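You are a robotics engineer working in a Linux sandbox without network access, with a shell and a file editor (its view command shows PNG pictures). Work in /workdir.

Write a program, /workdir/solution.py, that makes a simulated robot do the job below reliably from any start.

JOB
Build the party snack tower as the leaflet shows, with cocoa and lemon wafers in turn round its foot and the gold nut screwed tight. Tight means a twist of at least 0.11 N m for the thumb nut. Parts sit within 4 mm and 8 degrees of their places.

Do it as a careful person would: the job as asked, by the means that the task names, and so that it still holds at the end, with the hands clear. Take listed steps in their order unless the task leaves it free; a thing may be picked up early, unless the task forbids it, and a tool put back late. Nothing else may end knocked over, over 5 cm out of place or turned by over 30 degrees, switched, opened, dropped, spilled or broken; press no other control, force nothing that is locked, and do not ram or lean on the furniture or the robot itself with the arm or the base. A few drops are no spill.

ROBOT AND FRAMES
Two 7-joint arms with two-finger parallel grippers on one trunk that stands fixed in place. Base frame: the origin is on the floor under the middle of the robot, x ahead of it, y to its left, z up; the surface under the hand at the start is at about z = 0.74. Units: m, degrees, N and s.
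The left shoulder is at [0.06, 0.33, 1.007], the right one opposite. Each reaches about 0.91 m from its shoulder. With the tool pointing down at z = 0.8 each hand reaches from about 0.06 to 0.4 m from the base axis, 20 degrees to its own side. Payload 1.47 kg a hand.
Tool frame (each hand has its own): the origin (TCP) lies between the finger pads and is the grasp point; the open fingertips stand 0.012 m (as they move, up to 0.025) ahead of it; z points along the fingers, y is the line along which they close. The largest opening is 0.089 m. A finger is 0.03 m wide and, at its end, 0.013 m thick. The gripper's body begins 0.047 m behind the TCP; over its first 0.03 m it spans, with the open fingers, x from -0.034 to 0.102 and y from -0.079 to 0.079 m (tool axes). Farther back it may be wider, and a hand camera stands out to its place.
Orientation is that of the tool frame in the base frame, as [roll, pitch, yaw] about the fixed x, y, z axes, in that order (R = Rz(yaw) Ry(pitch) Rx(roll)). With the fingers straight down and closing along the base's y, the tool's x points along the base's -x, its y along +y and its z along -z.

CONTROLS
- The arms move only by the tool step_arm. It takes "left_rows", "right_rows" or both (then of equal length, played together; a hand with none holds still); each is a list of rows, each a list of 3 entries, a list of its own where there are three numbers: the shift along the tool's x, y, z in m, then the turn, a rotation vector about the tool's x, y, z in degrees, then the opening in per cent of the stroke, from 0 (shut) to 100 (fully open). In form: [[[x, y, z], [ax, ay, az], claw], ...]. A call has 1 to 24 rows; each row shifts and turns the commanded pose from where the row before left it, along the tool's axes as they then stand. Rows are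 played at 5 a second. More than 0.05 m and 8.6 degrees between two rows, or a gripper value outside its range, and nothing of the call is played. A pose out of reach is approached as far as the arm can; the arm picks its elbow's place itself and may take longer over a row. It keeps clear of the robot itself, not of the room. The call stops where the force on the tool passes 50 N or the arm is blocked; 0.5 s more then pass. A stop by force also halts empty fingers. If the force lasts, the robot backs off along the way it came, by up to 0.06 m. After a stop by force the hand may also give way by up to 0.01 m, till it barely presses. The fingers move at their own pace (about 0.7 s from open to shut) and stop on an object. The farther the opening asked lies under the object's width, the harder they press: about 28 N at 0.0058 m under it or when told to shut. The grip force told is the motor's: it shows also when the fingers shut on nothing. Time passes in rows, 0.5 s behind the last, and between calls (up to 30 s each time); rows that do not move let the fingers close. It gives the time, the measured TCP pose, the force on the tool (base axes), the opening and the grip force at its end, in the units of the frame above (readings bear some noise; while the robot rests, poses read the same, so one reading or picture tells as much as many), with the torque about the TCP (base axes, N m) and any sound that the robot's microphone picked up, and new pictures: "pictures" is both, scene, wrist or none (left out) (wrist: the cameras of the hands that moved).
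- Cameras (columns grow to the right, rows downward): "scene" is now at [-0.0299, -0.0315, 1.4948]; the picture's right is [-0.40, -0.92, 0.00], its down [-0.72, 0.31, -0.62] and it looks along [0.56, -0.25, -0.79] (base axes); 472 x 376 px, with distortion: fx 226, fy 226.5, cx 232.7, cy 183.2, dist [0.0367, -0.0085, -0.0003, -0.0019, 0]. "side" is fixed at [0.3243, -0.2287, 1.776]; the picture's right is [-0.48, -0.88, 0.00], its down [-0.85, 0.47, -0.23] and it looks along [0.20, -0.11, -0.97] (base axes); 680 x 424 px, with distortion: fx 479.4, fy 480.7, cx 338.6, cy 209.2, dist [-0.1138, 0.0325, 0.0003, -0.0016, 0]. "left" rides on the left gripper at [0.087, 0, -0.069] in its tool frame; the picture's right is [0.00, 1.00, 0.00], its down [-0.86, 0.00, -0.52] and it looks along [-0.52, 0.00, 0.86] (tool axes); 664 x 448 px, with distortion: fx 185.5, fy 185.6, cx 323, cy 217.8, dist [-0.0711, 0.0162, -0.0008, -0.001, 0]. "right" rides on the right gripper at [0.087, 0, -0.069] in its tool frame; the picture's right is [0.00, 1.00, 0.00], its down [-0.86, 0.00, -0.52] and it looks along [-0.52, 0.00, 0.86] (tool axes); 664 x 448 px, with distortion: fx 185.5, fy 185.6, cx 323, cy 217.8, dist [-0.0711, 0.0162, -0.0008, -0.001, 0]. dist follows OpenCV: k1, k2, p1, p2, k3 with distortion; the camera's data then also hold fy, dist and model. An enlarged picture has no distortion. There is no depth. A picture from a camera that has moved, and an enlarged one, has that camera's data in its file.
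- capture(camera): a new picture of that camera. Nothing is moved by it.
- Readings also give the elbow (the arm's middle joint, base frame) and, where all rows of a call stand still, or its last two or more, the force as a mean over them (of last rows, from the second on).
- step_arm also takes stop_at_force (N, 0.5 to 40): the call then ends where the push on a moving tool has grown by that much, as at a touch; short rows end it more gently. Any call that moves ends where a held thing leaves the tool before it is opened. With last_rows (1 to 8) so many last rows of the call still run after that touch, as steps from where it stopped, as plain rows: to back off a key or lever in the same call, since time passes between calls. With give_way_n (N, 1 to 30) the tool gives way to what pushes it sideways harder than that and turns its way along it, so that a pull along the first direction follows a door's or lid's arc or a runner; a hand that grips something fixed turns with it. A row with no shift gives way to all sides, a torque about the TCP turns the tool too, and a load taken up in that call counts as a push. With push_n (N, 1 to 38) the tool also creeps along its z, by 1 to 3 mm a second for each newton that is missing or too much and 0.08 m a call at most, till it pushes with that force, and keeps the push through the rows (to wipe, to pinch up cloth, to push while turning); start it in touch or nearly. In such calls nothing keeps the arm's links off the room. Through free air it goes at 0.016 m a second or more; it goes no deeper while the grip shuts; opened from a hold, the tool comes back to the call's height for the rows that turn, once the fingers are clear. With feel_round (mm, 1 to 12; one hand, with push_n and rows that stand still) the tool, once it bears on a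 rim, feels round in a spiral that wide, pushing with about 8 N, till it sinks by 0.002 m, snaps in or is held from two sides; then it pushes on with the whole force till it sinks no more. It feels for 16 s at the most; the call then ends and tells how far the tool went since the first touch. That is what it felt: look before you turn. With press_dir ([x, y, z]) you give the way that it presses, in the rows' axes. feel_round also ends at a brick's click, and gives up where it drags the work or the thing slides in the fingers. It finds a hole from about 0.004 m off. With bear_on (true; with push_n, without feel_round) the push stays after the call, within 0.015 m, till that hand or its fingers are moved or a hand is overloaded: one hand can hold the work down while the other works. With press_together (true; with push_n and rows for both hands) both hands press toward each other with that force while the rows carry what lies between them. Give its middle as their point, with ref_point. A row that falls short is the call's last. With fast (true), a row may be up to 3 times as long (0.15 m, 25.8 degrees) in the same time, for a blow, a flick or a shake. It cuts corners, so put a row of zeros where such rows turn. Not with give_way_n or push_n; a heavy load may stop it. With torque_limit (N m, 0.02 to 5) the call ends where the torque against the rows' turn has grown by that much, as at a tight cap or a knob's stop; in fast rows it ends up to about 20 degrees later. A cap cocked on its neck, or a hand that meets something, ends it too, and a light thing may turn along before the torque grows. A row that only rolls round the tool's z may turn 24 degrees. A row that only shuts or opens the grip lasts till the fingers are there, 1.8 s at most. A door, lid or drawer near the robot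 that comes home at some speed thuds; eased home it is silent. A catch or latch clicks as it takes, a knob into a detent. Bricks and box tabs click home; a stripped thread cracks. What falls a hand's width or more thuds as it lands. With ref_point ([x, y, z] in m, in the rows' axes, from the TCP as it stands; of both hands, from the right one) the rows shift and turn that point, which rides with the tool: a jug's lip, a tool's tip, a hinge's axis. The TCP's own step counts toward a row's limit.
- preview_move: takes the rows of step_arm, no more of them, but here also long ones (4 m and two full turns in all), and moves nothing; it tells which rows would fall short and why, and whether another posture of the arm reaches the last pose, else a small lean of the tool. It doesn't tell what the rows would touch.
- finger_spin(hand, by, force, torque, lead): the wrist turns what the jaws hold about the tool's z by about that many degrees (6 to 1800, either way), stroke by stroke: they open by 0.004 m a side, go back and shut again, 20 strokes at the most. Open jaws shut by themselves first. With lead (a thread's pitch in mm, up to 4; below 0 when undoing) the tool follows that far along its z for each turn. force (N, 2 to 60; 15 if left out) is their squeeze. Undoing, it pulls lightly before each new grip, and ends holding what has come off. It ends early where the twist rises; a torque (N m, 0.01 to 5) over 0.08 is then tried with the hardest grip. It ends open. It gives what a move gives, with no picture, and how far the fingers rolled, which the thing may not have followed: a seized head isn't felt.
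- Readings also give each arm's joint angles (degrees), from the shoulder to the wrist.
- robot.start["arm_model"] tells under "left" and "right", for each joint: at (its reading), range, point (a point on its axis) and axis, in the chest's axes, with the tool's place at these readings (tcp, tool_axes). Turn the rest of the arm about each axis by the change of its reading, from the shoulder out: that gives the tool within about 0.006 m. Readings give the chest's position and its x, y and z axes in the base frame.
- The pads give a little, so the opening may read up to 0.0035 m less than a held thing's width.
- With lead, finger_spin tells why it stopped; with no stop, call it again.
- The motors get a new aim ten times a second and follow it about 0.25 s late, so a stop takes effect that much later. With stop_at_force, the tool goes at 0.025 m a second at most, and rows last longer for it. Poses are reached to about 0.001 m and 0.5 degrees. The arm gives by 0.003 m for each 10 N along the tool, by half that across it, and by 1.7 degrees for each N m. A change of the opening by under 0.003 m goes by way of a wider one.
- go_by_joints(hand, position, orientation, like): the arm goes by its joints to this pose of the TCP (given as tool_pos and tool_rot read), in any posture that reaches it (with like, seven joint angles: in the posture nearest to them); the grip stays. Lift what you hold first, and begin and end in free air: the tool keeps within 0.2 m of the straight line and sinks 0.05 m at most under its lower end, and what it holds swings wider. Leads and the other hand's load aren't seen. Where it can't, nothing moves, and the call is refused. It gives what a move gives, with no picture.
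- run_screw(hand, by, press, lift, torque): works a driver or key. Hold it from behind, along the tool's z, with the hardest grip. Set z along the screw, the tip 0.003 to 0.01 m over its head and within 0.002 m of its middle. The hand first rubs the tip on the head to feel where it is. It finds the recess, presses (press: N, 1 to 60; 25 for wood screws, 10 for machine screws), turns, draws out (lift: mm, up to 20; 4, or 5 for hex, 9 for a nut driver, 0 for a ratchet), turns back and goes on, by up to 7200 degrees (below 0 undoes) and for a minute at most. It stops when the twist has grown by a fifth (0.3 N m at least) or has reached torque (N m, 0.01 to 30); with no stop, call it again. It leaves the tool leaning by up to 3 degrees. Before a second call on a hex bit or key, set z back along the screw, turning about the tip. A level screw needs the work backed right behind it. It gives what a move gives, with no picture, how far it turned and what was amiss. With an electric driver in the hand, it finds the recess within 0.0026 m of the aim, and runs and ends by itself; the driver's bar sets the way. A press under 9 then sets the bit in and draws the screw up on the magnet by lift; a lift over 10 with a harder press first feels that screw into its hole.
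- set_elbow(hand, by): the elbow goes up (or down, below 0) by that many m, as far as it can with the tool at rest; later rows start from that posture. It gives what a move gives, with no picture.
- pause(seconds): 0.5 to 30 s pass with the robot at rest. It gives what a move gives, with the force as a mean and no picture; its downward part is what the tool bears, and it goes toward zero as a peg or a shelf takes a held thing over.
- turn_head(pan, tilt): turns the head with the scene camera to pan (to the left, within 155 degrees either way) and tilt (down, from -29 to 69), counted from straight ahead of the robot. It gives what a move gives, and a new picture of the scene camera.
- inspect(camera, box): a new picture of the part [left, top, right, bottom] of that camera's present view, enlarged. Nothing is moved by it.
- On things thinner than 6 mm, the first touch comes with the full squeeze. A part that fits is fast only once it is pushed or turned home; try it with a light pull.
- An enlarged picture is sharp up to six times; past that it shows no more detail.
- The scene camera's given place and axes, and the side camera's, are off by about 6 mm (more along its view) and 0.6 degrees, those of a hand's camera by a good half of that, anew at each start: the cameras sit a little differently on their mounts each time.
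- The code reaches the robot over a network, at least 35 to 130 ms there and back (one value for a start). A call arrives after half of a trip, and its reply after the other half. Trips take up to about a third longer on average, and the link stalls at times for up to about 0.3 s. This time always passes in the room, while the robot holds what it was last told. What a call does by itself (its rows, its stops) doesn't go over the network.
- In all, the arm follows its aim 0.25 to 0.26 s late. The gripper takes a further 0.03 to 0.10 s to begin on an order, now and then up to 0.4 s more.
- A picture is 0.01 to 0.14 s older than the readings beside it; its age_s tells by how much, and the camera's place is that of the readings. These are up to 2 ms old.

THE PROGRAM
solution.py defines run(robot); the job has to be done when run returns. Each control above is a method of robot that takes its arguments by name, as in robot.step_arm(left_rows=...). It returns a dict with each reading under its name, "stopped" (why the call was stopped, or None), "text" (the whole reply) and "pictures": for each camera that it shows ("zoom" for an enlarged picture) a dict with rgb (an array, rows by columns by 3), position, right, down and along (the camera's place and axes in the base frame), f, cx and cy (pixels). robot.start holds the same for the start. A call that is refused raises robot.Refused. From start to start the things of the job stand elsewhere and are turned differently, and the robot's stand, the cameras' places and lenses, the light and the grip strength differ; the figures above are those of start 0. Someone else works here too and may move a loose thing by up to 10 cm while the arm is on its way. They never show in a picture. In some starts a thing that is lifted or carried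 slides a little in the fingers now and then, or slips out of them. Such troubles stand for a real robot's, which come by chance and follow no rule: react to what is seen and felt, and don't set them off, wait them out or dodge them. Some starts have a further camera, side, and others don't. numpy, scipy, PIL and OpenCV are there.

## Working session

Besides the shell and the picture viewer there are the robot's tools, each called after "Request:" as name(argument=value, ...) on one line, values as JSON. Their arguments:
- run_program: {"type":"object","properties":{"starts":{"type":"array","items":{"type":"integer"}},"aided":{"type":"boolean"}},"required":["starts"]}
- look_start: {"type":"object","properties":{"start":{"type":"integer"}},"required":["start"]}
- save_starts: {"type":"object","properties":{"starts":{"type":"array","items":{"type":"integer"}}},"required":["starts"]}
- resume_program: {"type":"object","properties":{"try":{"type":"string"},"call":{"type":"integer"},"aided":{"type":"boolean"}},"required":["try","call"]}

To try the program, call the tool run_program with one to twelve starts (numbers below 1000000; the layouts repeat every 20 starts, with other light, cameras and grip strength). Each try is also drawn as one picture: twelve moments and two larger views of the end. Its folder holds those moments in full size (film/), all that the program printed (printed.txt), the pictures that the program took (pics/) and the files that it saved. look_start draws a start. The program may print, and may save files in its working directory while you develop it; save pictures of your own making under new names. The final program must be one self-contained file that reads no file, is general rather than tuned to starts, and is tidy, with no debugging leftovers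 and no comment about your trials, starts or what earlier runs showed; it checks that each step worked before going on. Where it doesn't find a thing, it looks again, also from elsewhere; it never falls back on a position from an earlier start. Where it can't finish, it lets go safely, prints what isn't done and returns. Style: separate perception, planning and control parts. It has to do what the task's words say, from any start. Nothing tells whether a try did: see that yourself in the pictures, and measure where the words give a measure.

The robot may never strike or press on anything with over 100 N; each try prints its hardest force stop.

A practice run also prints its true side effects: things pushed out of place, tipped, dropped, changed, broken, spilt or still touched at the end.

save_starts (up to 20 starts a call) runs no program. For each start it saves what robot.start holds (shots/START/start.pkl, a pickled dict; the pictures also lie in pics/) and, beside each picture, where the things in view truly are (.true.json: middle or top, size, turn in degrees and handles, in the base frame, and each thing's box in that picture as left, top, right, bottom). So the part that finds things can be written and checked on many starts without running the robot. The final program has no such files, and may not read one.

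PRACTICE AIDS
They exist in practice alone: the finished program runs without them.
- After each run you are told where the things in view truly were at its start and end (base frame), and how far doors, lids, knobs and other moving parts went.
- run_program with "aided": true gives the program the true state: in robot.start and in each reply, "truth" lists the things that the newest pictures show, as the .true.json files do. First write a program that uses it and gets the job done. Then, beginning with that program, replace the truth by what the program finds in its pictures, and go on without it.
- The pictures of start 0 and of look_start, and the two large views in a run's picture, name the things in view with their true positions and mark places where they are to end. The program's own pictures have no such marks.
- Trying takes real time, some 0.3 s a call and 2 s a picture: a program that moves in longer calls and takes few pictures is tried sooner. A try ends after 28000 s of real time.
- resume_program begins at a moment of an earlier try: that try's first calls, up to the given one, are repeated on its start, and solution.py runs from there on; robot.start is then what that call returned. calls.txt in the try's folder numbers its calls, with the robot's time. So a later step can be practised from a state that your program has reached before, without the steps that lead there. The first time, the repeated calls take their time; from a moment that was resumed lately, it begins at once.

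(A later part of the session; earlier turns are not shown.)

```bash
cd /workdir; cat src/f_job.py
```

```text
# ======================================================================================================
# The job
# ======================================================================================================

PARKED = shift(0.3, 0.3, 1.08) @ pointing_down(90)
FIRST_LOOKOUTS = [(0.42, -0.2), (0.42, 0.05), (0.42, -0.5), (0.62, -0.2), (0.62, 0.05), (0.62, -0.5)]
# Places to look from, counted from the base: the usual ones, then others for what those do not show.
LOOKOUTS = [(0, 0.22), (0.2, 0.22), (0.2, -0.02), (0.2, -0.26), (0.2, -0.48), (0, -0.48), (0, -0.26), (0, -0.02)]
SPARE_LOOKOUTS = [(0.1, 0.1), (0.1, -0.14), (0.1, -0.37), (0.1, -0.62), (0.3, -0.4), (0.3, -0.14), (-0.1, -0.3),
                  (-0.1, 0.1)]
# Shifts along the tool's x and y with which a part that does not go in is tried again; x is the less sure.
PECKS = np.array([0.00065 * np.sqrt(k) * np.array([1.6 * np.cos(2.4 * k), np.sin(2.4 * k)]) for k in range(28)])
# The twist in N m to which the nut is tightened, with a good margin over what the job asks.
TIGHT = 0.2
PATIENCE = 8


def box(centre, low, high):
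    """The corners of a box, given from a centre."""
    return centre + np.array(list(itertools.product(*zip(low, high))))


class Builder:
    """Carries out the leaflet's steps with the right arm, and checks each one."""

    def __init__(self, robot):
        self.arm, self.idle_arm = Arm(robot, "right"), Arm(robot, "left")
        self.scene, self.steps = Scene(), leaflet_steps()
        self.planner = Planner(self.arm.kinematics, self.scene)
        self.unsure, self.tight, self.vain_searches, self.rakes = False, False, 0, 0

    def open_slots(self, slots=None):
        return [slot for slot in slots or itertools.chain(*self.steps) if slot not in self.scene.tower.filled]

    def wanted(self):
        return [HOLDER] + [slot.shape for slot in self.open_slots()]

    # ---- Moving and looking ----

    def travel(self, goal):
        arm = self.arm
        points = hand_points(arm.reading("opening"), arm.load)
        way = self.planner.route(arm.aim, arm.reading("joint angles"), goal, points)
        if distance(way[0], arm.aim) > 0.001 and not arm.glide(way[0]):
            raise Mishap("the hand was held back on its way up")
        for pose in way[1:]:
            arm.swing(pose)
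        if distance(way[-1], goal) > 0.001 and not arm.feel_to(goal, 8):
            raise Mishap("the hand met something on its way down")

    def rise(self, height):
        """Lifts the hand straight up, by the height or as far as it reaches."""
        lifts = [raised(self.arm.aim, lift) for lift in np.linspace(height, 0, 8)]
        self.arm.glide(self.arm.kinematics.first_reached(lifts), 0.008)

    def view_from(self, lookout, points):
        """A view of the points from a tool pose in free air, with the fingers opened out of the way."""
        self.travel(lookout)
        self.arm.set_fingers(Arm.STROKE)
        return self.arm.look(points)

    def overlook(self, spot):
        """A view of the table round a spot, from high above it."""
        spot, tool = np.r_[spot, self.scene.table], pointing_down(180, 20)
        tool = shift(*spot + 0.38 * Z - (tool @ self.arm.mount)[:3, 3]) @ tool
        inward = unit((self.arm.kinematics.shoulder - spot) * [1, 1, 0])
        lookout = self.arm.kinematics.first_reached([shift(*0.02 * k * inward) @ tool for k in range(20)])
        return self.view_from(lookout, box(spot, (-0.2, -0.36, 0), (0.29, 0.36, 0)))

    def circle(self, spot, height, aside=0.0, top=0.1):
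        """Views of a spot of the table, up to the top, from each side that the hand can get to at the height."""
        centre, views = np.r_[spot[:2], self.scene.table], []
        points = box(centre, (-0.1, -0.1, 0), (0.1, 0.1, top))
        for yaw in (60, 180, 300) if self.arm.aim[1, 0] > 0 else (300, 180, 60):
            lookout = shift(*centre + height * Z) @ pointing_down(yaw) @ shift(aside)
            with contextlib.suppress(Mishap):
                views.append(self.view_from(self.arm.kinematics.first_reached([lookout]), points))
        return views

    def calibrate(self, views):
        base = Part(BASE, self.scene.tower.pose)
        calibrate(self.arm.camera, base, views, self.scene.loose)
        self.scene.tower.pose, self.scene.table = base.pose, base.pose[2, 3]

    def survey(self):
        """Finds the base, calibrates the camera on it, and finds everything else."""
        scene, views = self.scene, []
        self.idle_arm.swing(PARKED)
        for spot in FIRST_LOOKOUTS:
            views.append(self.overlook(spot))
            if scene.tower.search(views, scene.chart, scene.table, []):
                break
        else:
            raise Mishap("the base is not to be found")
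        close = self.circle(scene.tower.pose[:3, 3], 0.235, top=BASE.height)
        views += [self.overlook(scene.tower.pose[:2, 3] + offset) for offset in LOOKOUTS]
        self.calibrate(close + closest_views(views, scene.tower.pose[:3, 3], 5))
        scene.map_table(views)
        scene.take_stock(views, self.wanted())
        self.unsure = bool(scene.missing(self.wanted()))
        if scene.having(POST):
            close += self.circle(scene.tower.pose[:3, 3], 0.13, top=BASE.height)
            self.calibrate(close + closest_views(views, scene.tower.pose[:3, 3], 5))

    def look_round(self, step):
        """Finds again whatever has moved or fallen: first near the hand, then all over the table."""
        scene, views = self.scene, []
        centre, hand = scene.tower.pose[:2, 3], self.arm.pose[:2, 3]
        if np.linalg.norm(hand - centre) < 0.13:
            self.audit(step)
        spots = sorted(centre + LOOKOUTS, key=lambda spot: np.linalg.norm(spot - hand)) + list(centre + SPARE_LOOKOUTS)
        for count, spot in enumerate(spots, 1):
            views.append(self.overlook(spot))
            if count in (2, 4, 8, 12, 16):
                near = closest_views(views, scene.tower.pose[:3, 3], 3)
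                tower_seen = not near or scene.follow_tower(near)
                if self.find_missing(views[-8:]) and tower_seen:
                    break
        else:
            self.vain_searches += 1
        self.unsure = False

    def find_missing(self, views):
        """Seeks what is missing in the views, and looks closer at doubtful finds; tells whether all is found."""
        scene = self.scene
        doubtful = scene.take_stock(views, self.wanted(), fallen=True, least=SURE)
        if doubtful:
            views = views + [view for part in doubtful for view in self.circle(part.middle, 0.22, 0.03)]
            scene.forget(doubtful)
            scene.take_stock(views, self.wanted(), fallen=True)
        return set(scene.missing(self.wanted())) <= {HOLDER}

    def audit(self, slots):
        """Looks at the tower from all round, and notes which of the slots are filled as they should be."""
        scene, tower = self.scene, self.scene.tower
        top = tower.top - scene.table
        views = self.circle(tower.pose[:3, 3], max(top, 0.17) + 0.06, 0.07, top)
        if not scene.follow_tower(views):
            raise Mishap("the tower is not to be seen")
        for slot in slots:
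            self.note(slot, *scene.examine(slot, views))

    def note(self, slot, part, seated):
        """Books a slot as filled or open; a part that sits badly counts as loose again."""
        scene = self.scene
        scene.tower.filled = [other for other in scene.tower.filled if other is not slot] + [slot] * seated
        if part is not None:
            scene.loose = [other for other in scene.loose if not overlap(other, part)] + [part] * (not seated)

    # ---- Handling ----

    def fetch(self, slots):
        """Takes up a part for one of the slots, or else makes room to take one."""
        parts = [part for part in self.scene.loose if any(part.shape is slot.shape for slot in slots)]
        if not parts:
            raise Mishap(f"no {slots[0].shape.name} is to be found")
        choice = self.planner.direct(parts, slots) or self.planner.indirect(parts)
        if choice:
            self.pick(*choice)
        else:
            self.rake(parts[self.rakes % len(parts)])

    def hover(self, part, tool, opening):
        """Brings the hand over a tool pose at a part, and checks that part and its neighbours from there."""
        arm, scene = self.arm, self.scene
        top = max(carry(part.pose, part.shape.corners)[:, 2].max() + 0.05, scene.table + 0.135)
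        self.travel(arm.kinematics.first_reached([raised(tool, lift)
                                                  for lift in np.linspace(top - tool[2, 3], 0.04, 6)]))
        arm.set_fingers(opening)
        view = arm.look(box(part.middle, (-0.1, -0.1, -0.04), (0.1, 0.1, 0.04)))
        near = [other for other in scene.loose if np.linalg.norm(other.middle - part.middle) < 0.2]
        if not scene.check(near, [view]):
            raise Mishap("things have been moved")

    def reach_down(self, part, tool, grip):
        """Lowers the open fingers round the part; tells whether they got to the tool pose.

        The tips come forward as the fingers shut. Close above a surface they feel for it first, and back off.
        """
        arm, gap = self.arm, grip.gap(part, tool, self.scene.table)
        arm.glide(raised(tool, arm.aim[2, 3] - tool[2, 3]), 0.003)
        if gap > 0.004:
            return arm.feel_to(tool) or distance(arm.pose, tool) < 0.004
        if not arm.feel_to(raised(tool, 0.003)):
            return False
        advance = max(0, fingertip(grip.width) - fingertip(grip.wide))
        untouched = arm.feel_to(raised(tool, -gap - advance - 0.003), 2.5, 0.0015)
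        return arm.glide(tool if untouched else raised(arm.aim, advance + grip.skim), 0.002)

    def pick(self, part, tool, load):
        """Takes the part with the tool pose; where that fails, the part is forgotten and has to be found anew."""
        arm, name = self.arm, part.shape.name
        self.planner.failed.append(tool)
        self.hover(part, tool, load.grip.wide)
        tool, load.origin = part.pose @ inverse(load.pose), part.pose
        if not self.planner.has_room(part, tool, load.grip.wide):
            return
        self.scene.forget([part])
        if not self.reach_down(part, tool, load.grip):
            self.rise(0.1)
            raise Mishap(f"the hand met something on its way to the {name}")
        arm.set_fingers(0)
        if not arm.holds(load.grip.width):
            arm.set_fingers(load.grip.wide)
            self.rise(0.1)
            raise Mishap(f"the {name} was not between the fingers")
        load.pose = shift(*(inverse(arm.pose) @ tool)[:3, 3] * [1, 0, 1]) @ load.pose
        arm.load = load
        self.planner.failed.pop()

    def rake(self, part):
        """Presses a fingertip on a part that leaves no room for the fingers, and draws it into the open."""
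        arm = self.arm
        self.rakes += 1
        self.hover(part, self.planner.raking(part)[0], 0)
        tool, way = self.planner.raking(part)
        self.travel(raised(tool, 0.02))
        if not arm.feel_to(raised(tool, -0.006), 3, 0.003):
            arm.glide(shift(*way) @ arm.aim, 0.003, push_n=4)
        self.scene.forget([part])
        self.unsure = True
        self.rise(0.1)

    def look_with_load(self, points):
        """A view of the points and of the load, whose place in the fingers is measured anew."""
        arm = self.arm
        view = arm.look(np.r_[points, carry(arm.pose @ arm.load.pose, arm.load.shape.corners)])
        follow_load(arm.load, view, self.scene.parts())
        return view

    def put_down(self):
        """Sets the load on a free spot of the table."""
        arm, load = self.arm, self.arm.load
        place = self.planner.lay_by(load, [slot for slot in self.open_slots() if slot.shape is load.shape])
        self.travel(raised(place, 0.04) @ inverse(load.pose))
        self.look_with_load(place[None, :3, 3])
        arm.glide(raised(place, 0.035) @ inverse(load.pose), 0.004)
        arm.feel_to(raised(place, -0.004) @ inverse(load.pose), 4, 0.003)
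        arm.let_go()
        self.scene.loose.append(Part(load.shape, place))
        self.rise(0.05)

    def line_up(self, slots):
        """Brings the load just over a slot, measuring the tower on the way; gives the slot and the load's seat."""
        arm, scene, tower, load = self.arm, self.scene, self.scene.tower, self.arm.load
        views = []
        for close in (False, True):
            cost, slot, spin = self.planner.fitting(load, slots)
            if np.isinf(cost):
                raise Mishap(f"there is no room to set the {load.shape.name} in")
            seat = tower.place_of(slot) @ spin
            if close:
                goal = seat @ shift(0, 0, slot.over) @ inverse(load.pose)
                points = box(seat[:3, 3], (-0.06, -0.06, 0), (0.06, 0.06, 0.03))
            else:
                tool = raised(seat, max(tower.top, scene.table + 0.1) + 0.03 - seat[2, 3]) @ inverse(load.pose)
                back = -unit(tool[:3, 0] * [1, 1, 0])
                goal = arm.kinematics.first_reached([shift(*way * back - drop * Z) @ tool for drop in (0, 0.015)
                                                     for way in (0.08, 0.06, 0.04, 0.02, 0, -0.04)])
                points = box(tower.pose[:3, 3], (-0.1, -0.1, 0), (0.1, 0.1, tower.top - scene.table))
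            self.travel(goal)
            views.append(self.look_with_load(points))
            if not scene.follow_tower(views):
                raise Mishap("the tower is not to be seen")
        return slot, tower.place_of(slot) @ spin

    def insert(self, slot, seat):
        """Lowers the load into the slot, trying a little to each side if it meets the rim; tells whether it is in."""
        arm = self.arm
        across = unit(arm.aim[:3, 1] * [1, 1, 0])
        level_axes = np.c_[np.cross(across, Z), across]

        def tool(height, aside=(0, 0)):
            return shift(*level_axes @ aside) @ seat @ shift(0, 0, height) @ inverse(arm.load.pose)
        height = slot.depth + 0.004
        arm.glide(tool(slot.over), 0.003)
        if not arm.feel_to(tool(height), 5):
            return False
        arm.settle(tool(height))
        rim = 0.0
        for count, aside in enumerate(PECKS if slot.shape in (NUT, STAR) else 1.4 * PECKS[:18]):
            if count:
                arm.feel_to(tool(height, aside), 5, 0.001)
            arm.feel_to(tool(-0.002, aside), 5, 0.003)
            height = (inverse(seat) @ arm.pose @ arm.load.pose)[2, 3]
            if height < max(slot.play + arm.load.grip.short, rim - 0.6 * slot.depth):
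                return True
            rim, height = max(rim, height), height + 0.004
            arm.glide(raised(arm.aim, 0.004), 0.002)
        return False

    def lower_round_wafers(self, slot, seat):
        """Lowers the large collar, off centre till the inner finger is past the wafers' tops; tells if it went."""
        arm = self.arm
        outward = (seat @ turn(Z, finger_bearing(arm.load)))[:3, 0]

        def tool(height, aside):
            return shift(*aside * outward + height * Z) @ seat @ inverse(arm.load.pose)
        arm.glide(tool(slot.over, 0.0053), 0.003)
        arm.settle(tool(slot.over, 0.0053))
        for height, aside in ((0.055, 0.0053), (0.042, 0.0008)):
            if not arm.feel_to(tool(height, aside), 3, 0.002):
                arm.glide(raised(arm.aim, 0.001))
                break
        return (inverse(seat) @ arm.pose @ arm.load.pose)[2, 3] < slot.play + arm.load.grip.short

    def screw_down(self, seat):
        """Spins the nut down its thread and tightens it; the hand ends open round it. Tells whether it is tight."""
        arm = self.arm
        home, opening, arm.load = seat @ inverse(arm.load.pose), arm.load.grip.wide, None
        for _ in range(6):
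            stopped = arm.spin(720, opening)
            lift = 0.0005 if stopped else max(0.0005, arm.pose[2, 3] - home[2, 3] - 0.001)
            arm.unwind(raised(home, lift))
            if stopped and self.tighten(opening):
                return True
        return False

    def tighten(self, opening):
        """Turns the nut in small steps, pressing so that the tower cannot turn along; tells whether it is tight.

        The post and the tier turn along to the end of their play; they are brought back to its middle.
        """
        arm, felt, sunk = self.arm, [0.0, 0.0], 0.0
        arm.set_fingers(0)
        while len(felt) < 30 and np.mean(felt[-2:]) < TIGHT:
            sink = 0.0012 * (arm.reading("wrist_force")[2] < 5 and sunk < 0.006)
            sunk += sink
            if not arm.play([raised(arm.aim, -sink) @ turn(Z, 4 if felt[-1] < 0.1 else 2)]):
                raise Mishap("the hand was held back at the nut")
            felt.append(arm.twist())
        for _ in range(5):
            arm.play([arm.aim @ turn(Z, -1.2)])
            if arm.twist() < 0.05:
                break
        arm.play([raised(arm.aim, min(sunk, 0.002))])
        arm.play([arm.aim @ turn(Z, -3)])
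        arm.set_fingers(opening)
        return np.mean(felt[-2:]) >= TIGHT

    def place(self, slots):
        """Sets the load into one of the slots and checks that it sits there."""
        arm, scene, load = self.arm, self.scene, self.arm.load
        load.tries += 1
        slot, seat = slots[0], scene.tower.place_of(slots[0])
        if not (load.shape is NUT and np.linalg.norm((seat - load.origin)[:2, 3]) < 0.004):
            slot, seat = self.line_up(slots)
            if not (self.lower_round_wafers if load.shape is LARGE_COLLAR else self.insert)(slot, seat):
                self.planner.failed.append(seat @ inverse(load.pose))
                raise Mishap(f"the {load.shape.name} does not go in")
        if load.shape is STAR:
            slot.pose = inverse(scene.tower.pose @ scene.tower.lean) @ seat
        if load.shape is NUT:
            self.tight = self.screw_down(seat)
        else:
            arm.let_go()
        self.rise(0.11 if load.shape is LARGE_COLLAR else 0.07)
        view = arm.look(box(seat[:3, 3], (-0.09, -0.09, 0), (0.09, 0.09, load.shape.height)))
        scene.tower.filled.append(slot)
        if not (scene.follow_tower([view]) and scene.examine(slot, [view])[1]):
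            self.audit([slot])
        if load.shape is NUT and not self.tight:
            self.note(slot, scene.examine(slot, [view])[0], False)
        if slot not in scene.tower.filled:
            raise Mishap(f"the {load.shape.name} does not sit right")

    # ---- The whole job ----

    def advance(self, step):
        """One move towards finishing the step."""
        load, slots = self.arm.load, self.open_slots(step)
        if load is None:
            self.look_round(step) if self.unsure else self.fetch(slots)
        elif load.tries < 2 and np.isfinite(self.planner.fitting(load, slots)[0]):
            self.place(slots)
        else:
            self.put_down()

    def build(self, step):
        """Finishes a step, in spite of a few mishaps."""
        mishaps = 0
        for _ in range(8 * (PATIENCE + len(step))):
            if not self.open_slots(step):
                return
            try:
                self.advance(step)
            except Mishap as mishap:
                print(f"Mishap: {mishap}.")
                mishaps, self.unsure = mishaps + 1, True
                if mishaps > PATIENCE + len(step) or self.vain_searches > 2:
                    break
        raise Mishap(f"the step with the {step[0].shape.name} does not come off")

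    def finish(self):
        """Builds all steps, looks the tower over, and makes good what is then found amiss on top of it."""
        for _ in range(2):
            for step in self.steps:
                self.build(step)
            self.audit(list(itertools.chain(*self.steps[-3:])))
            if not self.open_slots():
                return

    def withdraw(self):
        """Lets go of anything still held and takes the hand clear of the tower."""
        if self.arm.load is not None:
            self.put_down()
        self.overlook(self.scene.tower.pose[:2, 3] + (0, -0.26))

    def report(self):
        missing = collections.Counter(slot.shape.name for slot in self.open_slots())
        undone = [f"{count} x {name} not in place" for name, count in missing.items()]
        undone += ["nut not tight"] * (not self.tight)
        print("Not done: " + ", ".join(undone) + "." if undone else "The tower is built and its nut is tight.")


def run(robot):
    builder = Builder(robot)
    try:
        builder.survey()
        builder.finish()
    except Mishap as mishap:
        print(f"Giving up: {mishap}.")
    try:
        builder.withdraw()
    except Mishap as mishap:
        print(f"The hand could not be taken clear: {mishap}.")
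    builder.report()
```

```bash
cd /workdir; cat src/d_planning.py src/e_control.py
```

```text
# ======================================================================================================
# Planning
# ======================================================================================================

class Mishap(Exception):
    """A step did not go as planned."""


class Kinematics:
    """Forward and inverse kinematics of one arm, with the elbow kept upright."""
    WRIST = 0.247
    LOW, HIGH = np.array([[-140, -105, -90, 16, -120, 8, -173], [140, 105, 90, 178, 120, 160, 173]])

    def __init__(self, start, side):
        model = start["arm_model"][side]
        chest = shift(*start["chest position"])
        chest[:3, :3] = np.array(start["chest axes"]).T
        self.readings = np.radians(model["at"])
        self.points = carry(chest, np.array(model["point"]))
        self.axes = unit(np.array(model["axis"]) @ chest[:3, :3].T)
        self.tool = chest @ pose_of(model["tcp"], np.array(model["tool_axes"]).T)
        self.shoulder = self.points[0]

    def forward(self, joints):
        """Tool poses, and each joint's point and axis, for rows of joint angles in radians."""
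        pose, points, axes = np.tile(np.eye(4), (len(joints), 1, 1)), [], []
        for point, axis, angles in zip(self.points, self.axes, (joints - self.readings).T[..., None, None]):
            points.append(pose[:, :3, :3] @ point + pose[:, :3, 3])
            axes.append(pose[:, :3, :3] @ axis)
            cross, link = np.cross(np.eye(3), axis), np.tile(np.eye(4), (len(joints), 1, 1))
            link[:, :3, :3] += np.sin(angles) * cross + (1 - np.cos(angles)) * (cross @ cross)
            link[:, :3, 3] = point - link[:, :3, :3] @ point
            pose = pose @ link
        return pose @ self.tool, np.stack(points, 1), np.stack(axes, 1)

    def solve(self, tools):
        """Joint angles for a stack of tool poses, and by how many degrees each stays inside the easy range."""
        goal, along, free = tools[:, :3, 3], tools[:, :3, 2], [0, 1, 3, 4, 5]
        wrist = goal - self.WRIST * along - self.shoulder
        joints = np.tile(np.radians([0.0, 10, 0, 90, 0, 70, 0]), (len(tools), 1))
        joints[:, 0] = np.arctan2(wrist[:, 1], wrist[:, 0]) * np.sign(self.axes[0, 2])
        for _ in range(18):
            pose, points, axes = self.forward(joints)
            error = np.c_[goal - pose[:, :3, 3], 0.3 * (along - pose[:, :3, 2])]
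            slopes = np.concatenate([np.cross(axes[:, free], pose[:, None, :3, 3] - points[:, free]),
                                     0.3 * np.cross(axes[:, free], pose[:, None, :3, 2])], 2)
            step = np.linalg.solve(slopes @ slopes.swapaxes(1, 2) + 1e-4 * np.eye(5), slopes @ error[..., None])[..., 0]
            joints[:, free] += step / np.maximum(1, np.abs(step).max(1, keepdims=True) / 0.35)
        have, want = pose[:, :3, 0], tools[:, :3, 0]
        joints[:, 6] = np.arctan2((np.cross(have, want) * axes[:, 6]).sum(1), (have * want).sum(1))
        margin = np.minimum(np.degrees(joints) - self.LOW, self.HIGH - np.degrees(joints)).min(1)
        return joints, np.where(np.linalg.norm(error, axis=1) < 0.001, margin, -90.0)

    def first_reached(self, tools):
        """The first of the tool poses that the arm reaches with ease."""
        tools = np.array(tools)
        reached = np.flatnonzero(self.solve(tools)[1] > 1)
        if not len(reached):
            raise Mishap("a place is out of reach")
        return tools[reached[0]]


class Terrain:
    """The heights of all that stands on the table, widened by each of a row of safety margins.

    What is clear of it at one pose is clear all the way straight up from there.
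    """

    def __init__(self, scene, parts, chart, widenings, ground):
        backdrop = scene.backdrop[scene.chart.index(chart.low + chart.cell * np.indices(chart.size).transpose(1, 2, 0))]
        heights = np.where(backdrop > 0, scene.table + backdrop, ground).astype(np.float32)
        for part in parts:
            points = carry(part.pose, part.shape.cloud)
            points = points[np.argsort(points[:, 2])]
            cells = chart.index(points)
            heights[cells] = np.maximum(heights[cells], points[:, 2])
        self.chart, self.layers = chart, {}
        for count in range(1, max(widenings) + 1):
            pattern = cv2.MORPH_RECT if count % 2 else cv2.MORPH_CROSS
            heights = cv2.dilate(heights, cv2.getStructuringElement(pattern, (3, 3)))
            if count in widenings:
                self.layers[count * chart.cell] = heights + count * chart.cell

    def clearance(self, poses, points):
        """For each pose, the widest margin that the points keep."""
        world = carry(poses.astype(np.float32), points.astype(np.float32))
        cells, result = self.chart.index(world), np.zeros(len(poses))
        for margin, heights in self.layers.items():
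            result[(world[..., 2] > heights[cells]).all(1)] = margin
        return result


class Grip:
    """A way to take a part.

    The fingers close across `width`, and reach `lead` past the point about which the hand leans. They stay `skim`
    above the table and above the part's own `floor`. With it the part is let go `short` of its place, and the hand
    then backs out by `retreat`. A grip that is not `final` only serves to put the part somewhere handier.
    """

    def __init__(self, width, point, yaw=0, leans=(0, 15, 30, 45, 60, 90), lead=0.01, floor=-1.0, skim=0.002,
                 short=0.0, retreat=0.0, final=True, cost=0):
        self.width, self.floor, self.skim, self.short, self.retreat = width, floor, skim, short, retreat
        self.final, self.cost = final, cost
        self.wide, self.loose = width + 0.013, max(width + 0.007 * (width > 0.005), 0.006)
        self.tools = np.array([shift(*point) @ pointing_down(yaw, lean) @ shift(0, 0, lead - fingertip(width))
                               for lean in sorted({*leans, *(-lean for lean in leans)})])

    def gap(self, part, tools, table):
        """How far the shut fingertips stay above the table or the part's floor, at one tool pose or at a stack."""
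        tips = np.array([[x, y, fingertip(self.width)] for x in (-0.015, 0.015) for y in (-0.02, 0.02)])
        return carry(tools, tips)[..., 2].min(-1) - max(table, part.pose[2, 3] + self.floor)


def collar_grips(collar, lean, short):
    point = (0, collar.corners[:, 1].max() - 0.001, collar.height - 0.008)
    return [Grip(0.002, point, yaw, leans, lead=0, short=short, final=leans == (lean,))
            for yaw in (0, 180) for leans in ((lean,), (15 - 15 * (lean > 0), 35))]


LYING = (30, 45, 60, 90)
WAFER_GRIPS = [Grip(0.04, (0, 0.008, 0.08), 90), Grip(0.04, (0, -0.008, 0.08), 90),
               Grip(0.02, (0, 0, 0.08), final=False), Grip(0.04, (0, 0, 0.045), 90, (90,), final=False),
               Grip(0.02, (0, 0, 0.045), 0, (90,), final=False)]
GRIPS = {
    POST: [Grip(0.024, (0, 0, 0.1185)), Grip(0.0277, (0, 0, 0.115), 90, LYING, cost=10),
           Grip(0.0277, (0, 0, 0.075), 90, LYING, cost=20), Grip(0.0277, (0, 0, 0.03), 90, (90,), final=False)],
    COCOA: WAFER_GRIPS,
    LEMON: WAFER_GRIPS,
    LARGE_COLLAR: collar_grips(LARGE_COLLAR, 19, 0.04),
    TIER: [Grip(0.032, (0, 0, 0.0187), yaw, (0, 12), lead=0, floor=0.0175, skim=0.001) for yaw in (0, 30)],
    NUT: [Grip(0.03, (0, 0, 0.025), leans=(0,), lead=0.008),
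          Grip(0.03, (0, 0, 0.025), leans=(20, 45, 60, 90, 135), lead=0.008, final=False)],
    ROLL: [Grip(0.02, (0, 0, 0.059)), Grip(0.02, (0, 0, 0.03), leans=(90,), final=False)],
    SMALL_COLLAR: collar_grips(SMALL_COLLAR, 0, 0.0),
    STAR: [Grip(0.008, (0, 0, 0.065)),
           Grip(0.008, (0, 0, 0.021), 90, (35, 45, 55, 90), lead=0.004, skim=0, short=0.007, retreat=0.03, cost=10)],
}


class Load(Part):
    """A part in the fingers: its pose in the tool's frame, where it came from, and the tries made to fit it."""

    def __init__(self, part, tool, grip):
        super().__init__(part.shape, inverse(tool) @ part.pose)
        self.origin, self.grip, self.tries = part.pose, grip, 0


def hand_points(opening, load=None):
    skin = hand_model(round(1000 * opening))[1]
    return skin if load is None else np.r_[skin, carry(load.pose, load.shape.edges[:, :3])]


def finger_bearing(load):
    """In which direction from a held collar's middle the ends of the fingers are."""
    finger = inverse(load.pose) @ [0, 0, fingertip(0) - 0.012, 1]
    return np.degrees(np.arctan2(finger[1], finger[0]))


def slot_spins(slot, load):
    """Turns of the part about its axis that are as good as the slot's own pose."""
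    if slot.shape in COLLARS:
        return BASE.spins() @ turn(Z, -finger_bearing(load))
    return BASE.spins() if slot.shape is STAR else slot.shape.spins()


class Planner:
    """Chooses grips, places and ways through the air for one arm."""

    def __init__(self, kinematics, scene):
        self.kinematics, self.scene, self.failed = kinematics, scene, []

    def site(self, centre, parts):
        chart = Chart(centre[:2] - 0.3, centre[:2] + 0.3, 0.0015)
        near = [part for part in parts if np.linalg.norm(part.middle - centre) < 0.45]
        return Terrain(self.scene, near, chart, (1, 2, 3, 5, 8, 13), 0.0)

    def strain(self, tools, opening, terrain, lift=0.1):
        """How awkward each tool pose is; infinite where the hand has no room or cannot come straight down."""
        costs = np.full(len(tools), np.inf)
        level = np.flatnonzero((tilt(tools) > 117) & (np.abs(tools[:, 2, 1]) < 0.4))
        if len(level):
            tools = tools[level]
            column = np.concatenate([raised(tools, height) for height in (0, lift, lift + 0.07)])
            margins = self.kinematics.solve(column)[1].reshape(3, -1)
            points = hand_points(opening)
            ease, room = margins[:2].min(0), terrain.clearance(tools, points)
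            room[carry(tools, points[points[:, 2] < -0.02])[..., 2].min(1) < self.scene.table + 0.006] = 0
            cost = (0.04 / np.maximum(room, 1e-4) + 0.4 * np.maximum(0, 15 - ease) + 4 * (margins[2] < 2)
                    + (180 - tilt(tools)) / 8)
            for pose in self.failed:
                cost += 25 * (np.abs((tools - pose) * [1, 1, 1, 10]).max((1, 2)) < 0.15)
            costs[level] = np.where((room > 0) & (ease > 3), cost, np.inf)
        return costs

    def has_room(self, part, tool, opening):
        terrain = self.site(part.middle, self.scene.parts(but=part))
        return np.isfinite(self.strain(tool[None], opening, terrain)[0])

    def takes(self, part):
        """For each grip and lean, the easiest way to take the part: (cost, tool pose, load)."""
        terrain, options = self.site(part.middle, self.scene.parts(but=part)), []
        for grip in GRIPS[part.shape]:
            tools = (part.pose @ part.shape.spins() @ grip.tools[:, None]).reshape(-1, 4, 4)
            rises = np.maximum(0, grip.skim - grip.gap(part, tools, self.scene.table))
            tools[:, 2, 3] += rises
            costs = self.strain(tools, grip.wide, terrain) + grip.cost + np.where(rises > 0.019, np.inf, 200 * rises)
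            for cost, row in zip(costs.reshape(len(grip.tools), -1), tools.reshape(len(grip.tools), -1, 4, 4)):
                if np.isfinite(cost.min()):
                    tool = row[cost.argmin()]
                    options.append((cost.min(), tool, Load(part, tool, grip)))
        return sorted(options, key=lambda option: option[0])

    def fittings(self, loads, slots):
        """Yields for each load the easiest way to set it into one of the slots: (cost, slot, spin)."""
        tower = self.scene.tower
        collar = any(slot.shape in COLLARS for slot in slots)
        terrain = self.site(tower.pose[:3, 3], self.scene.loose if collar else self.scene.parts())
        for load in loads:
            ways = [(slot, spin) for slot in slots if slot.shape is load.shape for spin in slot_spins(slot, load)]
            if not (ways and load.grip.final):
                yield np.inf, None, None
                continue
            tools = np.array([raised(tower.place_of(slot), load.grip.short) @ spin @ inverse(load.pose)
                              for slot, spin in ways])
            costs = self.strain(tools, load.grip.loose, terrain, ways[0][0].over + 0.04)
            yield costs.min(), *ways[costs.argmin()]

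    def fitting(self, load, slots):
        return next(self.fittings([load], slots))

    def elbow_room(self, but):
        """For each cell of the table, how far it is from anything but bare wood and the given part."""
        chart, free = self.scene.chart, np.uint8(self.scene.bare)
        if but is not None:
            free[chart.index(carry(but.pose, but.shape.cloud))] = 1
        for part in self.scene.parts(but):
            free[chart.index(carry(part.pose, part.shape.cloud))] = 0
        return cv2.distanceTransform(free * (self.scene.backdrop == 0), cv2.DIST_L2, 5) * chart.cell

    def free_spots(self, shape, rest, but):
        """Places on bare wood with room round them, within easy reach."""
        chart = self.scene.chart
        room = self.elbow_room(but) - np.linalg.norm(carry(rest, shape.corners)[:, :2], axis=1).max()
        places = chart.low + chart.cell * np.indices(chart.size).transpose(1, 2, 0)
        reach = np.linalg.norm(places - self.kinematics.shoulder[:2], axis=-1)
        score = np.where(room > 0.015, 1 + 4 * np.minimum(room, 0.07) - np.abs(reach - 0.5), 0).astype(np.float32)
        return [shift(*chart.place(*cell), self.scene.table) for cell in peaks(score, 4)]

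    def standings(self, loads, rest, but=None):
        """For each load, the ways to put it on the table in the given rest, the easiest first: (cost, its pose)."""
        found = [[] for _ in loads]
        if loads[0].shape is STAR and tilt(rest) < 1:
            return found
        for spot in self.free_spots(loads[0].shape, rest, but):
            terrain = self.site(spot[:3, 3], self.scene.parts(but))
            poses = np.array([spot @ turn(Z, yaw) @ rest for yaw in range(0, 360, 30)])
            for ways, load in zip(found, loads):
                costs = self.strain(poses @ inverse(load.pose), load.grip.wide, terrain)
                ways += [(cost, pose) for cost, pose in zip(costs, poses) if np.isfinite(cost)]
        return [sorted(ways, key=lambda way: way[0]) for ways in found]

    def lay_by(self, load, slots):
        """Where to put a load down: if possible so that it can go from there straight into one of the slots."""
        poses = [pose for rest in load.shape.rests for _, pose in self.standings([load], rest)[0][:24]]
        handy = (pose for pose in poses if self.direct([Part(load.shape, pose)], slots))
        return next(handy, poses[0] if poses else load.origin)

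    def direct(self, parts, slots):
        """The easiest way to take one of the parts and set it into a slot: (part, tool pose, load), or None."""
        ways = sorted(((cost, part, tool, load) for part in parts for cost, tool, load in self.takes(part)[:10]),
                      key=lambda way: way[0])
        least, best = np.inf, None
        for (cost, *way), fitting in zip(ways, self.fittings([way[3] for way in ways], slots)):
            if cost + fitting[0] < least:
                least, best = cost + fitting[0], way
            if least < cost + 6:
                break
        return best

    def indirect(self, parts):
        """The easiest way to take one of the parts and put it elsewhere, upright if it can be, or None."""
        for index, part in itertools.product(range(3), parts):
            options = self.takes(part)[:10] if index < len(part.shape.rests) else []
            if options:
                stands = self.standings([load for _, _, load in options], part.shape.rests[index], part)
                totals = [option[0] + ways[0][0] if ways else np.inf for option, ways in zip(options, stands)]
                if np.isfinite(totals).any():
                    return (part, *options[int(np.argmin(totals))][1:])
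        return None

    def raking(self, part):
        """A tool pose with the shut fingers on top of a hemmed-in part, and the shift that draws it into the open."""
        cloud, room = carry(part.pose, part.shape.cloud), self.elbow_room(part)

        def freedom(way):
            return sum(np.sqrt(room[self.scene.chart.index(cloud + share * way)]).mean() for share in (0.3, 0.6, 1))
        way = max(np.c_[polygon(0.045, 16), np.zeros(16)], key=freedom)
        spot = cloud[np.argmax(cloud[:, 2] - 0.15 * np.linalg.norm((cloud - part.middle)[:, :2], axis=1))]
        tools = np.array([shift(*spot + 0.15 * way) @ pointing_down(yaw) @ shift(0, 0, -fingertip(0))
                          for yaw in range(0, 360, 15)])
        terrain = self.site(part.middle, self.scene.parts(but=part))
        costs = self.strain(tools, 0, terrain) + self.strain(shift(*way) @ tools, 0, terrain)
        if np.isinf(costs.min()):
            raise Mishap(f"there is no way to take the {part.shape.name}")
        return tools[costs.argmin()], way

    def route(self, start, posture, goal, points):
        """Poses that lead up from the start, across by the joints, and to a place straight above the goal."""
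        scene, lifts = self.scene, np.array([0, 0.025, 0.05, 0.08, 0.11, 0.15, 0.19, 0.24, 0.3])
        chart = Chart(scene.chart.low, scene.chart.place(*scene.chart.size), 0.005)
        terrain = Terrain(scene, scene.parts(), chart, (1, 2, 5), scene.table)

        def stops(poses, costs):
            joints, margins = self.kinematics.solve(np.array(poses))
            return [stop for stop, margin in zip(zip(costs, poses, joints), margins) if margin > -3]

        def room(first, second):
            count = 4 + int(np.degrees(np.abs(second - first) * [3, 3, 3, 3, 2, 2, 1]).max() / 8)
            return terrain.clearance(self.kinematics.forward(np.linspace(first, second, count))[0], points).min()

        ups, downs = (stops([raised(pose, lift) for lift in lifts], lifts) for pose in (start, goal))
        ups = [(0, start, np.radians(posture))] + [up for up in ups if up[0] > 0]
        middle = (start[:3, 3] + goal[:3, 3] + self.kinematics.shoulder) / 3 + 0.1 * X
        via = shift(*middle[:2], scene.table + 0.3) @ pointing_down(180, 10)
        vias = stops([via, raised(via, 0.12)], (0.4, 0.5))
        routes = [(up, down) for up in ups for down in downs] + list(itertools.product(ups, vias, downs))
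        legs = functools.cache(lambda first, second: room(np.array(first), np.array(second)))
        for margin in (0.02, 0.009, 0.004):
            for way in sorted(routes, key=lambda way: sum(stop[0] for stop in way)):
                if all(legs(tuple(a[2]), tuple(b[2])) > margin for a, b in zip(way, way[1:])):
                    return [stop[1] for stop in way]
        raise Mishap("there is no clear way through the air")


# ======================================================================================================
# Control
# ======================================================================================================

class Arm:
    """One arm with its gripper and its camera."""
    STROKE = 0.0888

    def __init__(self, robot, side):
        self.robot, self.side, self.readings = robot, side, dict(robot.start)
        self.kinematics, self.camera = Kinematics(robot.start, side), Camera()
        self.lens = robot.start["pictures"][side]
        self.mount = inverse(self.pose) @ camera_pose(self.lens)
        self.aim, self.width, self.load = self.pose, self.STROKE, None

    def call(self, control, **arguments):
        try:
            reply = getattr(self.robot, control)(**arguments)
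        except self.robot.Refused as refusal:
            self.aim = self.pose
            raise Mishap(f"{control} was refused: {refusal}") from refusal
        self.readings.update(reply)
        return reply

    def reading(self, name):
        return self.readings[f"{self.side}_{name}"]

    @property
    def pose(self):
        return pose_of(self.reading("tool_pos"),
                       Rotation.from_euler("xyz", self.reading("tool_rot"), degrees=True).as_matrix())

    def holds(self, width):
        return max(0.0012, width - 0.006) < self.reading("opening") < width + 0.006

    def check_load(self):
        if self.load is not None and self.reading("opening") < max(0.0012, self.load.grip.width / 2):
            name, self.load = self.load.shape.name, None
            raise Mishap(f"the {name} has slipped out of the fingers")

    def play(self, path, **options):
        """Plays one row for each pose of the path; tells whether the arm went all the way."""
        for first in range(0, len(path), 24):
            rows = []
            for pose in path[first:first + 24]:
                rows.append([(inverse(self.aim) @ pose)[:3, 3].tolist(), rotation_between(self.aim, pose).tolist(),
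                             float(np.clip(100 * self.width / self.STROKE, 0, 100))])
                self.aim = pose
            stopped = self.call("step_arm", **{f"{self.side}_rows": rows}, pictures="none", **options)["stopped"]
            if stopped or "push_n" in options or distance(self.aim, self.pose) > 0.006:
                self.aim = self.pose
            self.check_load()
            if stopped:
                return False
        return True

    def glide(self, goal, stride=0.012, **options):
        """Goes along a straight line; tells whether the arm got there."""
        count = int(max(distance(self.aim, goal) / stride, np.linalg.norm(rotation_between(self.aim, goal)) / 4)) + 1
        return self.play([blend(self.aim, goal, (k + 1) / count) for k in range(count)], **options)

    def feel_to(self, goal, force=6, stride=0.005):
        """Goes slowly along a straight line and stops at a touch; tells whether the arm got there."""
        return self.glide(goal, stride, stop_at_force=force)

    def rest(self):
        """Lets the arm come to rest, and counts the next move from where it then is."""
        self.call("pause", seconds=0.5)
        self.aim = self.pose
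        self.check_load()

    def settle(self, goal):
        """Takes out what is left of the tool's error at a goal close by."""
        for _ in range(2):
            self.rest()
            if np.linalg.norm((self.aim - goal)[:2, 3]) < 0.0008:
                break
            self.glide(goal, 0.002)

    def swing(self, goal, splits=2):
        """Goes by the joints; a way that is refused as a whole is gone in halves."""
        joints = self.kinematics.solve(goal[None])[0]
        angles = Rotation.from_matrix(goal[:3, :3]).as_euler("xyz", degrees=True)
        try:
            stopped = self.call("go_by_joints", hand=self.side, position=goal[:3, 3].tolist(),
                                orientation=angles.tolist(), like=np.degrees(joints[0]).tolist())["stopped"]
        except Mishap:
            if not splits:
                raise
            middle = self.kinematics.forward((self.kinematics.solve(self.pose[None])[0] + joints) / 2)[0][0]
            self.swing(middle, splits - 1)
            self.swing(goal, splits - 1)
            return
        self.aim = self.pose if stopped else goal
        self.check_load()
        if stopped:
            raise Mishap(f"the arm stopped on its way: {stopped}")

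    def spin(self, degrees, opening):
        """Spins what the fingers hold down a thread, and leaves them open; tells whether the twist rose."""
        stopped = self.call("finger_spin", hand=self.side, by=degrees, lead=THREAD_PITCH, torque=0.07)["stopped"]
        self.aim, self.width = self.pose, opening
        return bool(stopped)

    def unwind(self, goal):
        """Rolls the hand back towards the middle of the wrist's range, on the axis of a goal close by."""
        roll = (self.reading("joint angles")[6] + 30) * np.sign(self.kinematics.axes[6] @ self.kinematics.tool[:3, 2])
        start = goal @ turn(Z, heading(inverse(goal) @ self.aim))
        self.play([start @ turn(Z, -angle) for angle in np.linspace(0, roll, 2 + int(abs(roll) / 8))])

    def twist(self):
        """The torque with which the fingers turn what they hold clockwise, seen from above."""
        self.call("pause", seconds=0.5)
        return self.reading("ft_torque")[2]

    def set_fingers(self, width):
        if width != self.width:
            self.width = width
            self.play([self.aim])

    def let_go(self):
        grip, self.load = self.load.grip, None
        self.set_fingers(grip.loose)
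        if grip.retreat:
            self.feel_to(self.aim @ shift(0, 0, -grip.retreat))

    def look(self, points):
        """A view, enlarged as far as it still holds the points."""
        self.rest()
        size = np.array(self.lens["rgb"].shape[1::-1])
        local = carry(inverse(self.pose @ self.mount), points)
        pixels = self.lens["f"] * local[:, :2] / np.maximum(local[:, 2:], 0.02) + [self.lens["cx"], self.lens["cy"]]
        low, high = pixels.min(0).clip(0, size), pixels.max(0).clip(0, size)
        half = size * np.clip(((high - low + 20) / size).max(), 0.42, 0.7) / 2
        middle = ((low + high) / 2).clip(half, size - half)
        box = [int(value) for value in np.r_[middle - half, middle + half]]
        picture = self.call("inspect", camera=self.side, box=box)["pictures"]["zoom"]
        return View(picture, self.camera, Part(hand_model(round(1000 * self.reading("opening")))[0], self.pose))
```

Request:
resume_program(try="026_start38", call=536)

```text
start 38: the program ran to its end; ended at 1433 s after 152 calls; force stops 0; side effects: none; picture: runs/027_start38/film.png
truly, at the start (base frame, m): tower base middle [0.41, -0.215, 0.757], turned -98.0 degrees; six-sided post middle [0.59, -0.435, 0.831], turned -90.0 degrees; cocoa wafer middle [0.416, -0.458, 0.786], turned 78.0 degrees; lemon wafer middle [0.399, -0.37, 0.786], turned 89.0 degrees; cocoa wafer middle [0.468, -0.526, 0.786], turned -124.0 degrees; lemon wafer middle [0.312, -0.404, 0.786], turned -173.0 degrees; cocoa wafer middle [0.282, -0.355, 0.786], turned -103.0 degrees; lemon wafer middle [0.457, -0.591, 0.786], turned 36.0 degrees; upper tier middle [0.585, -0.305, 0.753], turned -90.0 degrees; mint roll middle [0.569, -0.119, 0.775],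 turned 16.0 degrees; mint roll middle [0.496, -0.429, 0.775], turned 173.0 degrees; mint roll middle [0.374, -0.493, 0.775], turned -103.0 degrees; mint roll middle [0.521, -0.59, 0.775], turned 69.0 degrees; mint roll middle [0.477, -0.355, 0.775], turned -106.0 degrees; mint roll middle [0.515, -0.533, 0.775], turned -178.0 degrees; large gold collar middle [0.392, 0.009, 0.757], turned -9.0 degrees
truly, at the end (base frame, m): tower base middle [0.408, -0.216, 0.757], turned -98.0 degrees; six-sided post middle [0.408, -0.216, 0.838], turned 81.0 degrees; cocoa wafer middle [0.462, -0.225, 0.798], turned 82.0 degrees; lemon wafer middle [0.428, -0.267, 0.798], turned 22.0 degrees; cocoa wafer middle [0.375, -0.258, 0.798], turned -39.0 degrees; lemon wafer middle [0.443, -0.174, 0.798], turned -38.0 degrees; cocoa wafer middle [0.389, -0.165, 0.798], turned 22.0 degrees; lemon wafer middle [0.355, -0.207, 0.798], turned -98.0 degrees; upper tier middle [0.408, -0.216, 0.9], turned -39.0 degrees; mint roll middle [0.435, -0.183, 0.927], turned 68.0 degrees; mint roll middle [0.368, -0.209, 0.927], turned -110.0 degrees; mint roll middle [0.424, -0.255, 0.927], turned -19.0 degrees; mint roll middle [0.449, -0.223, 0.927], turned -150.0 degrees; mint roll middle [0.382, -0.248, 0.927], turned -112.0 degrees; mint roll middle [0.394, -0.176, 0.927], turned 53.0 degrees; large gold collar middle [0.407, -0.215, 0.769], turned 72.0 degrees
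Mishap: the star has slipped out of the fingers.
Mishap: no mint roll is to be found.
Mishap: things have been moved.
The tower is built and its nut is tight.
```

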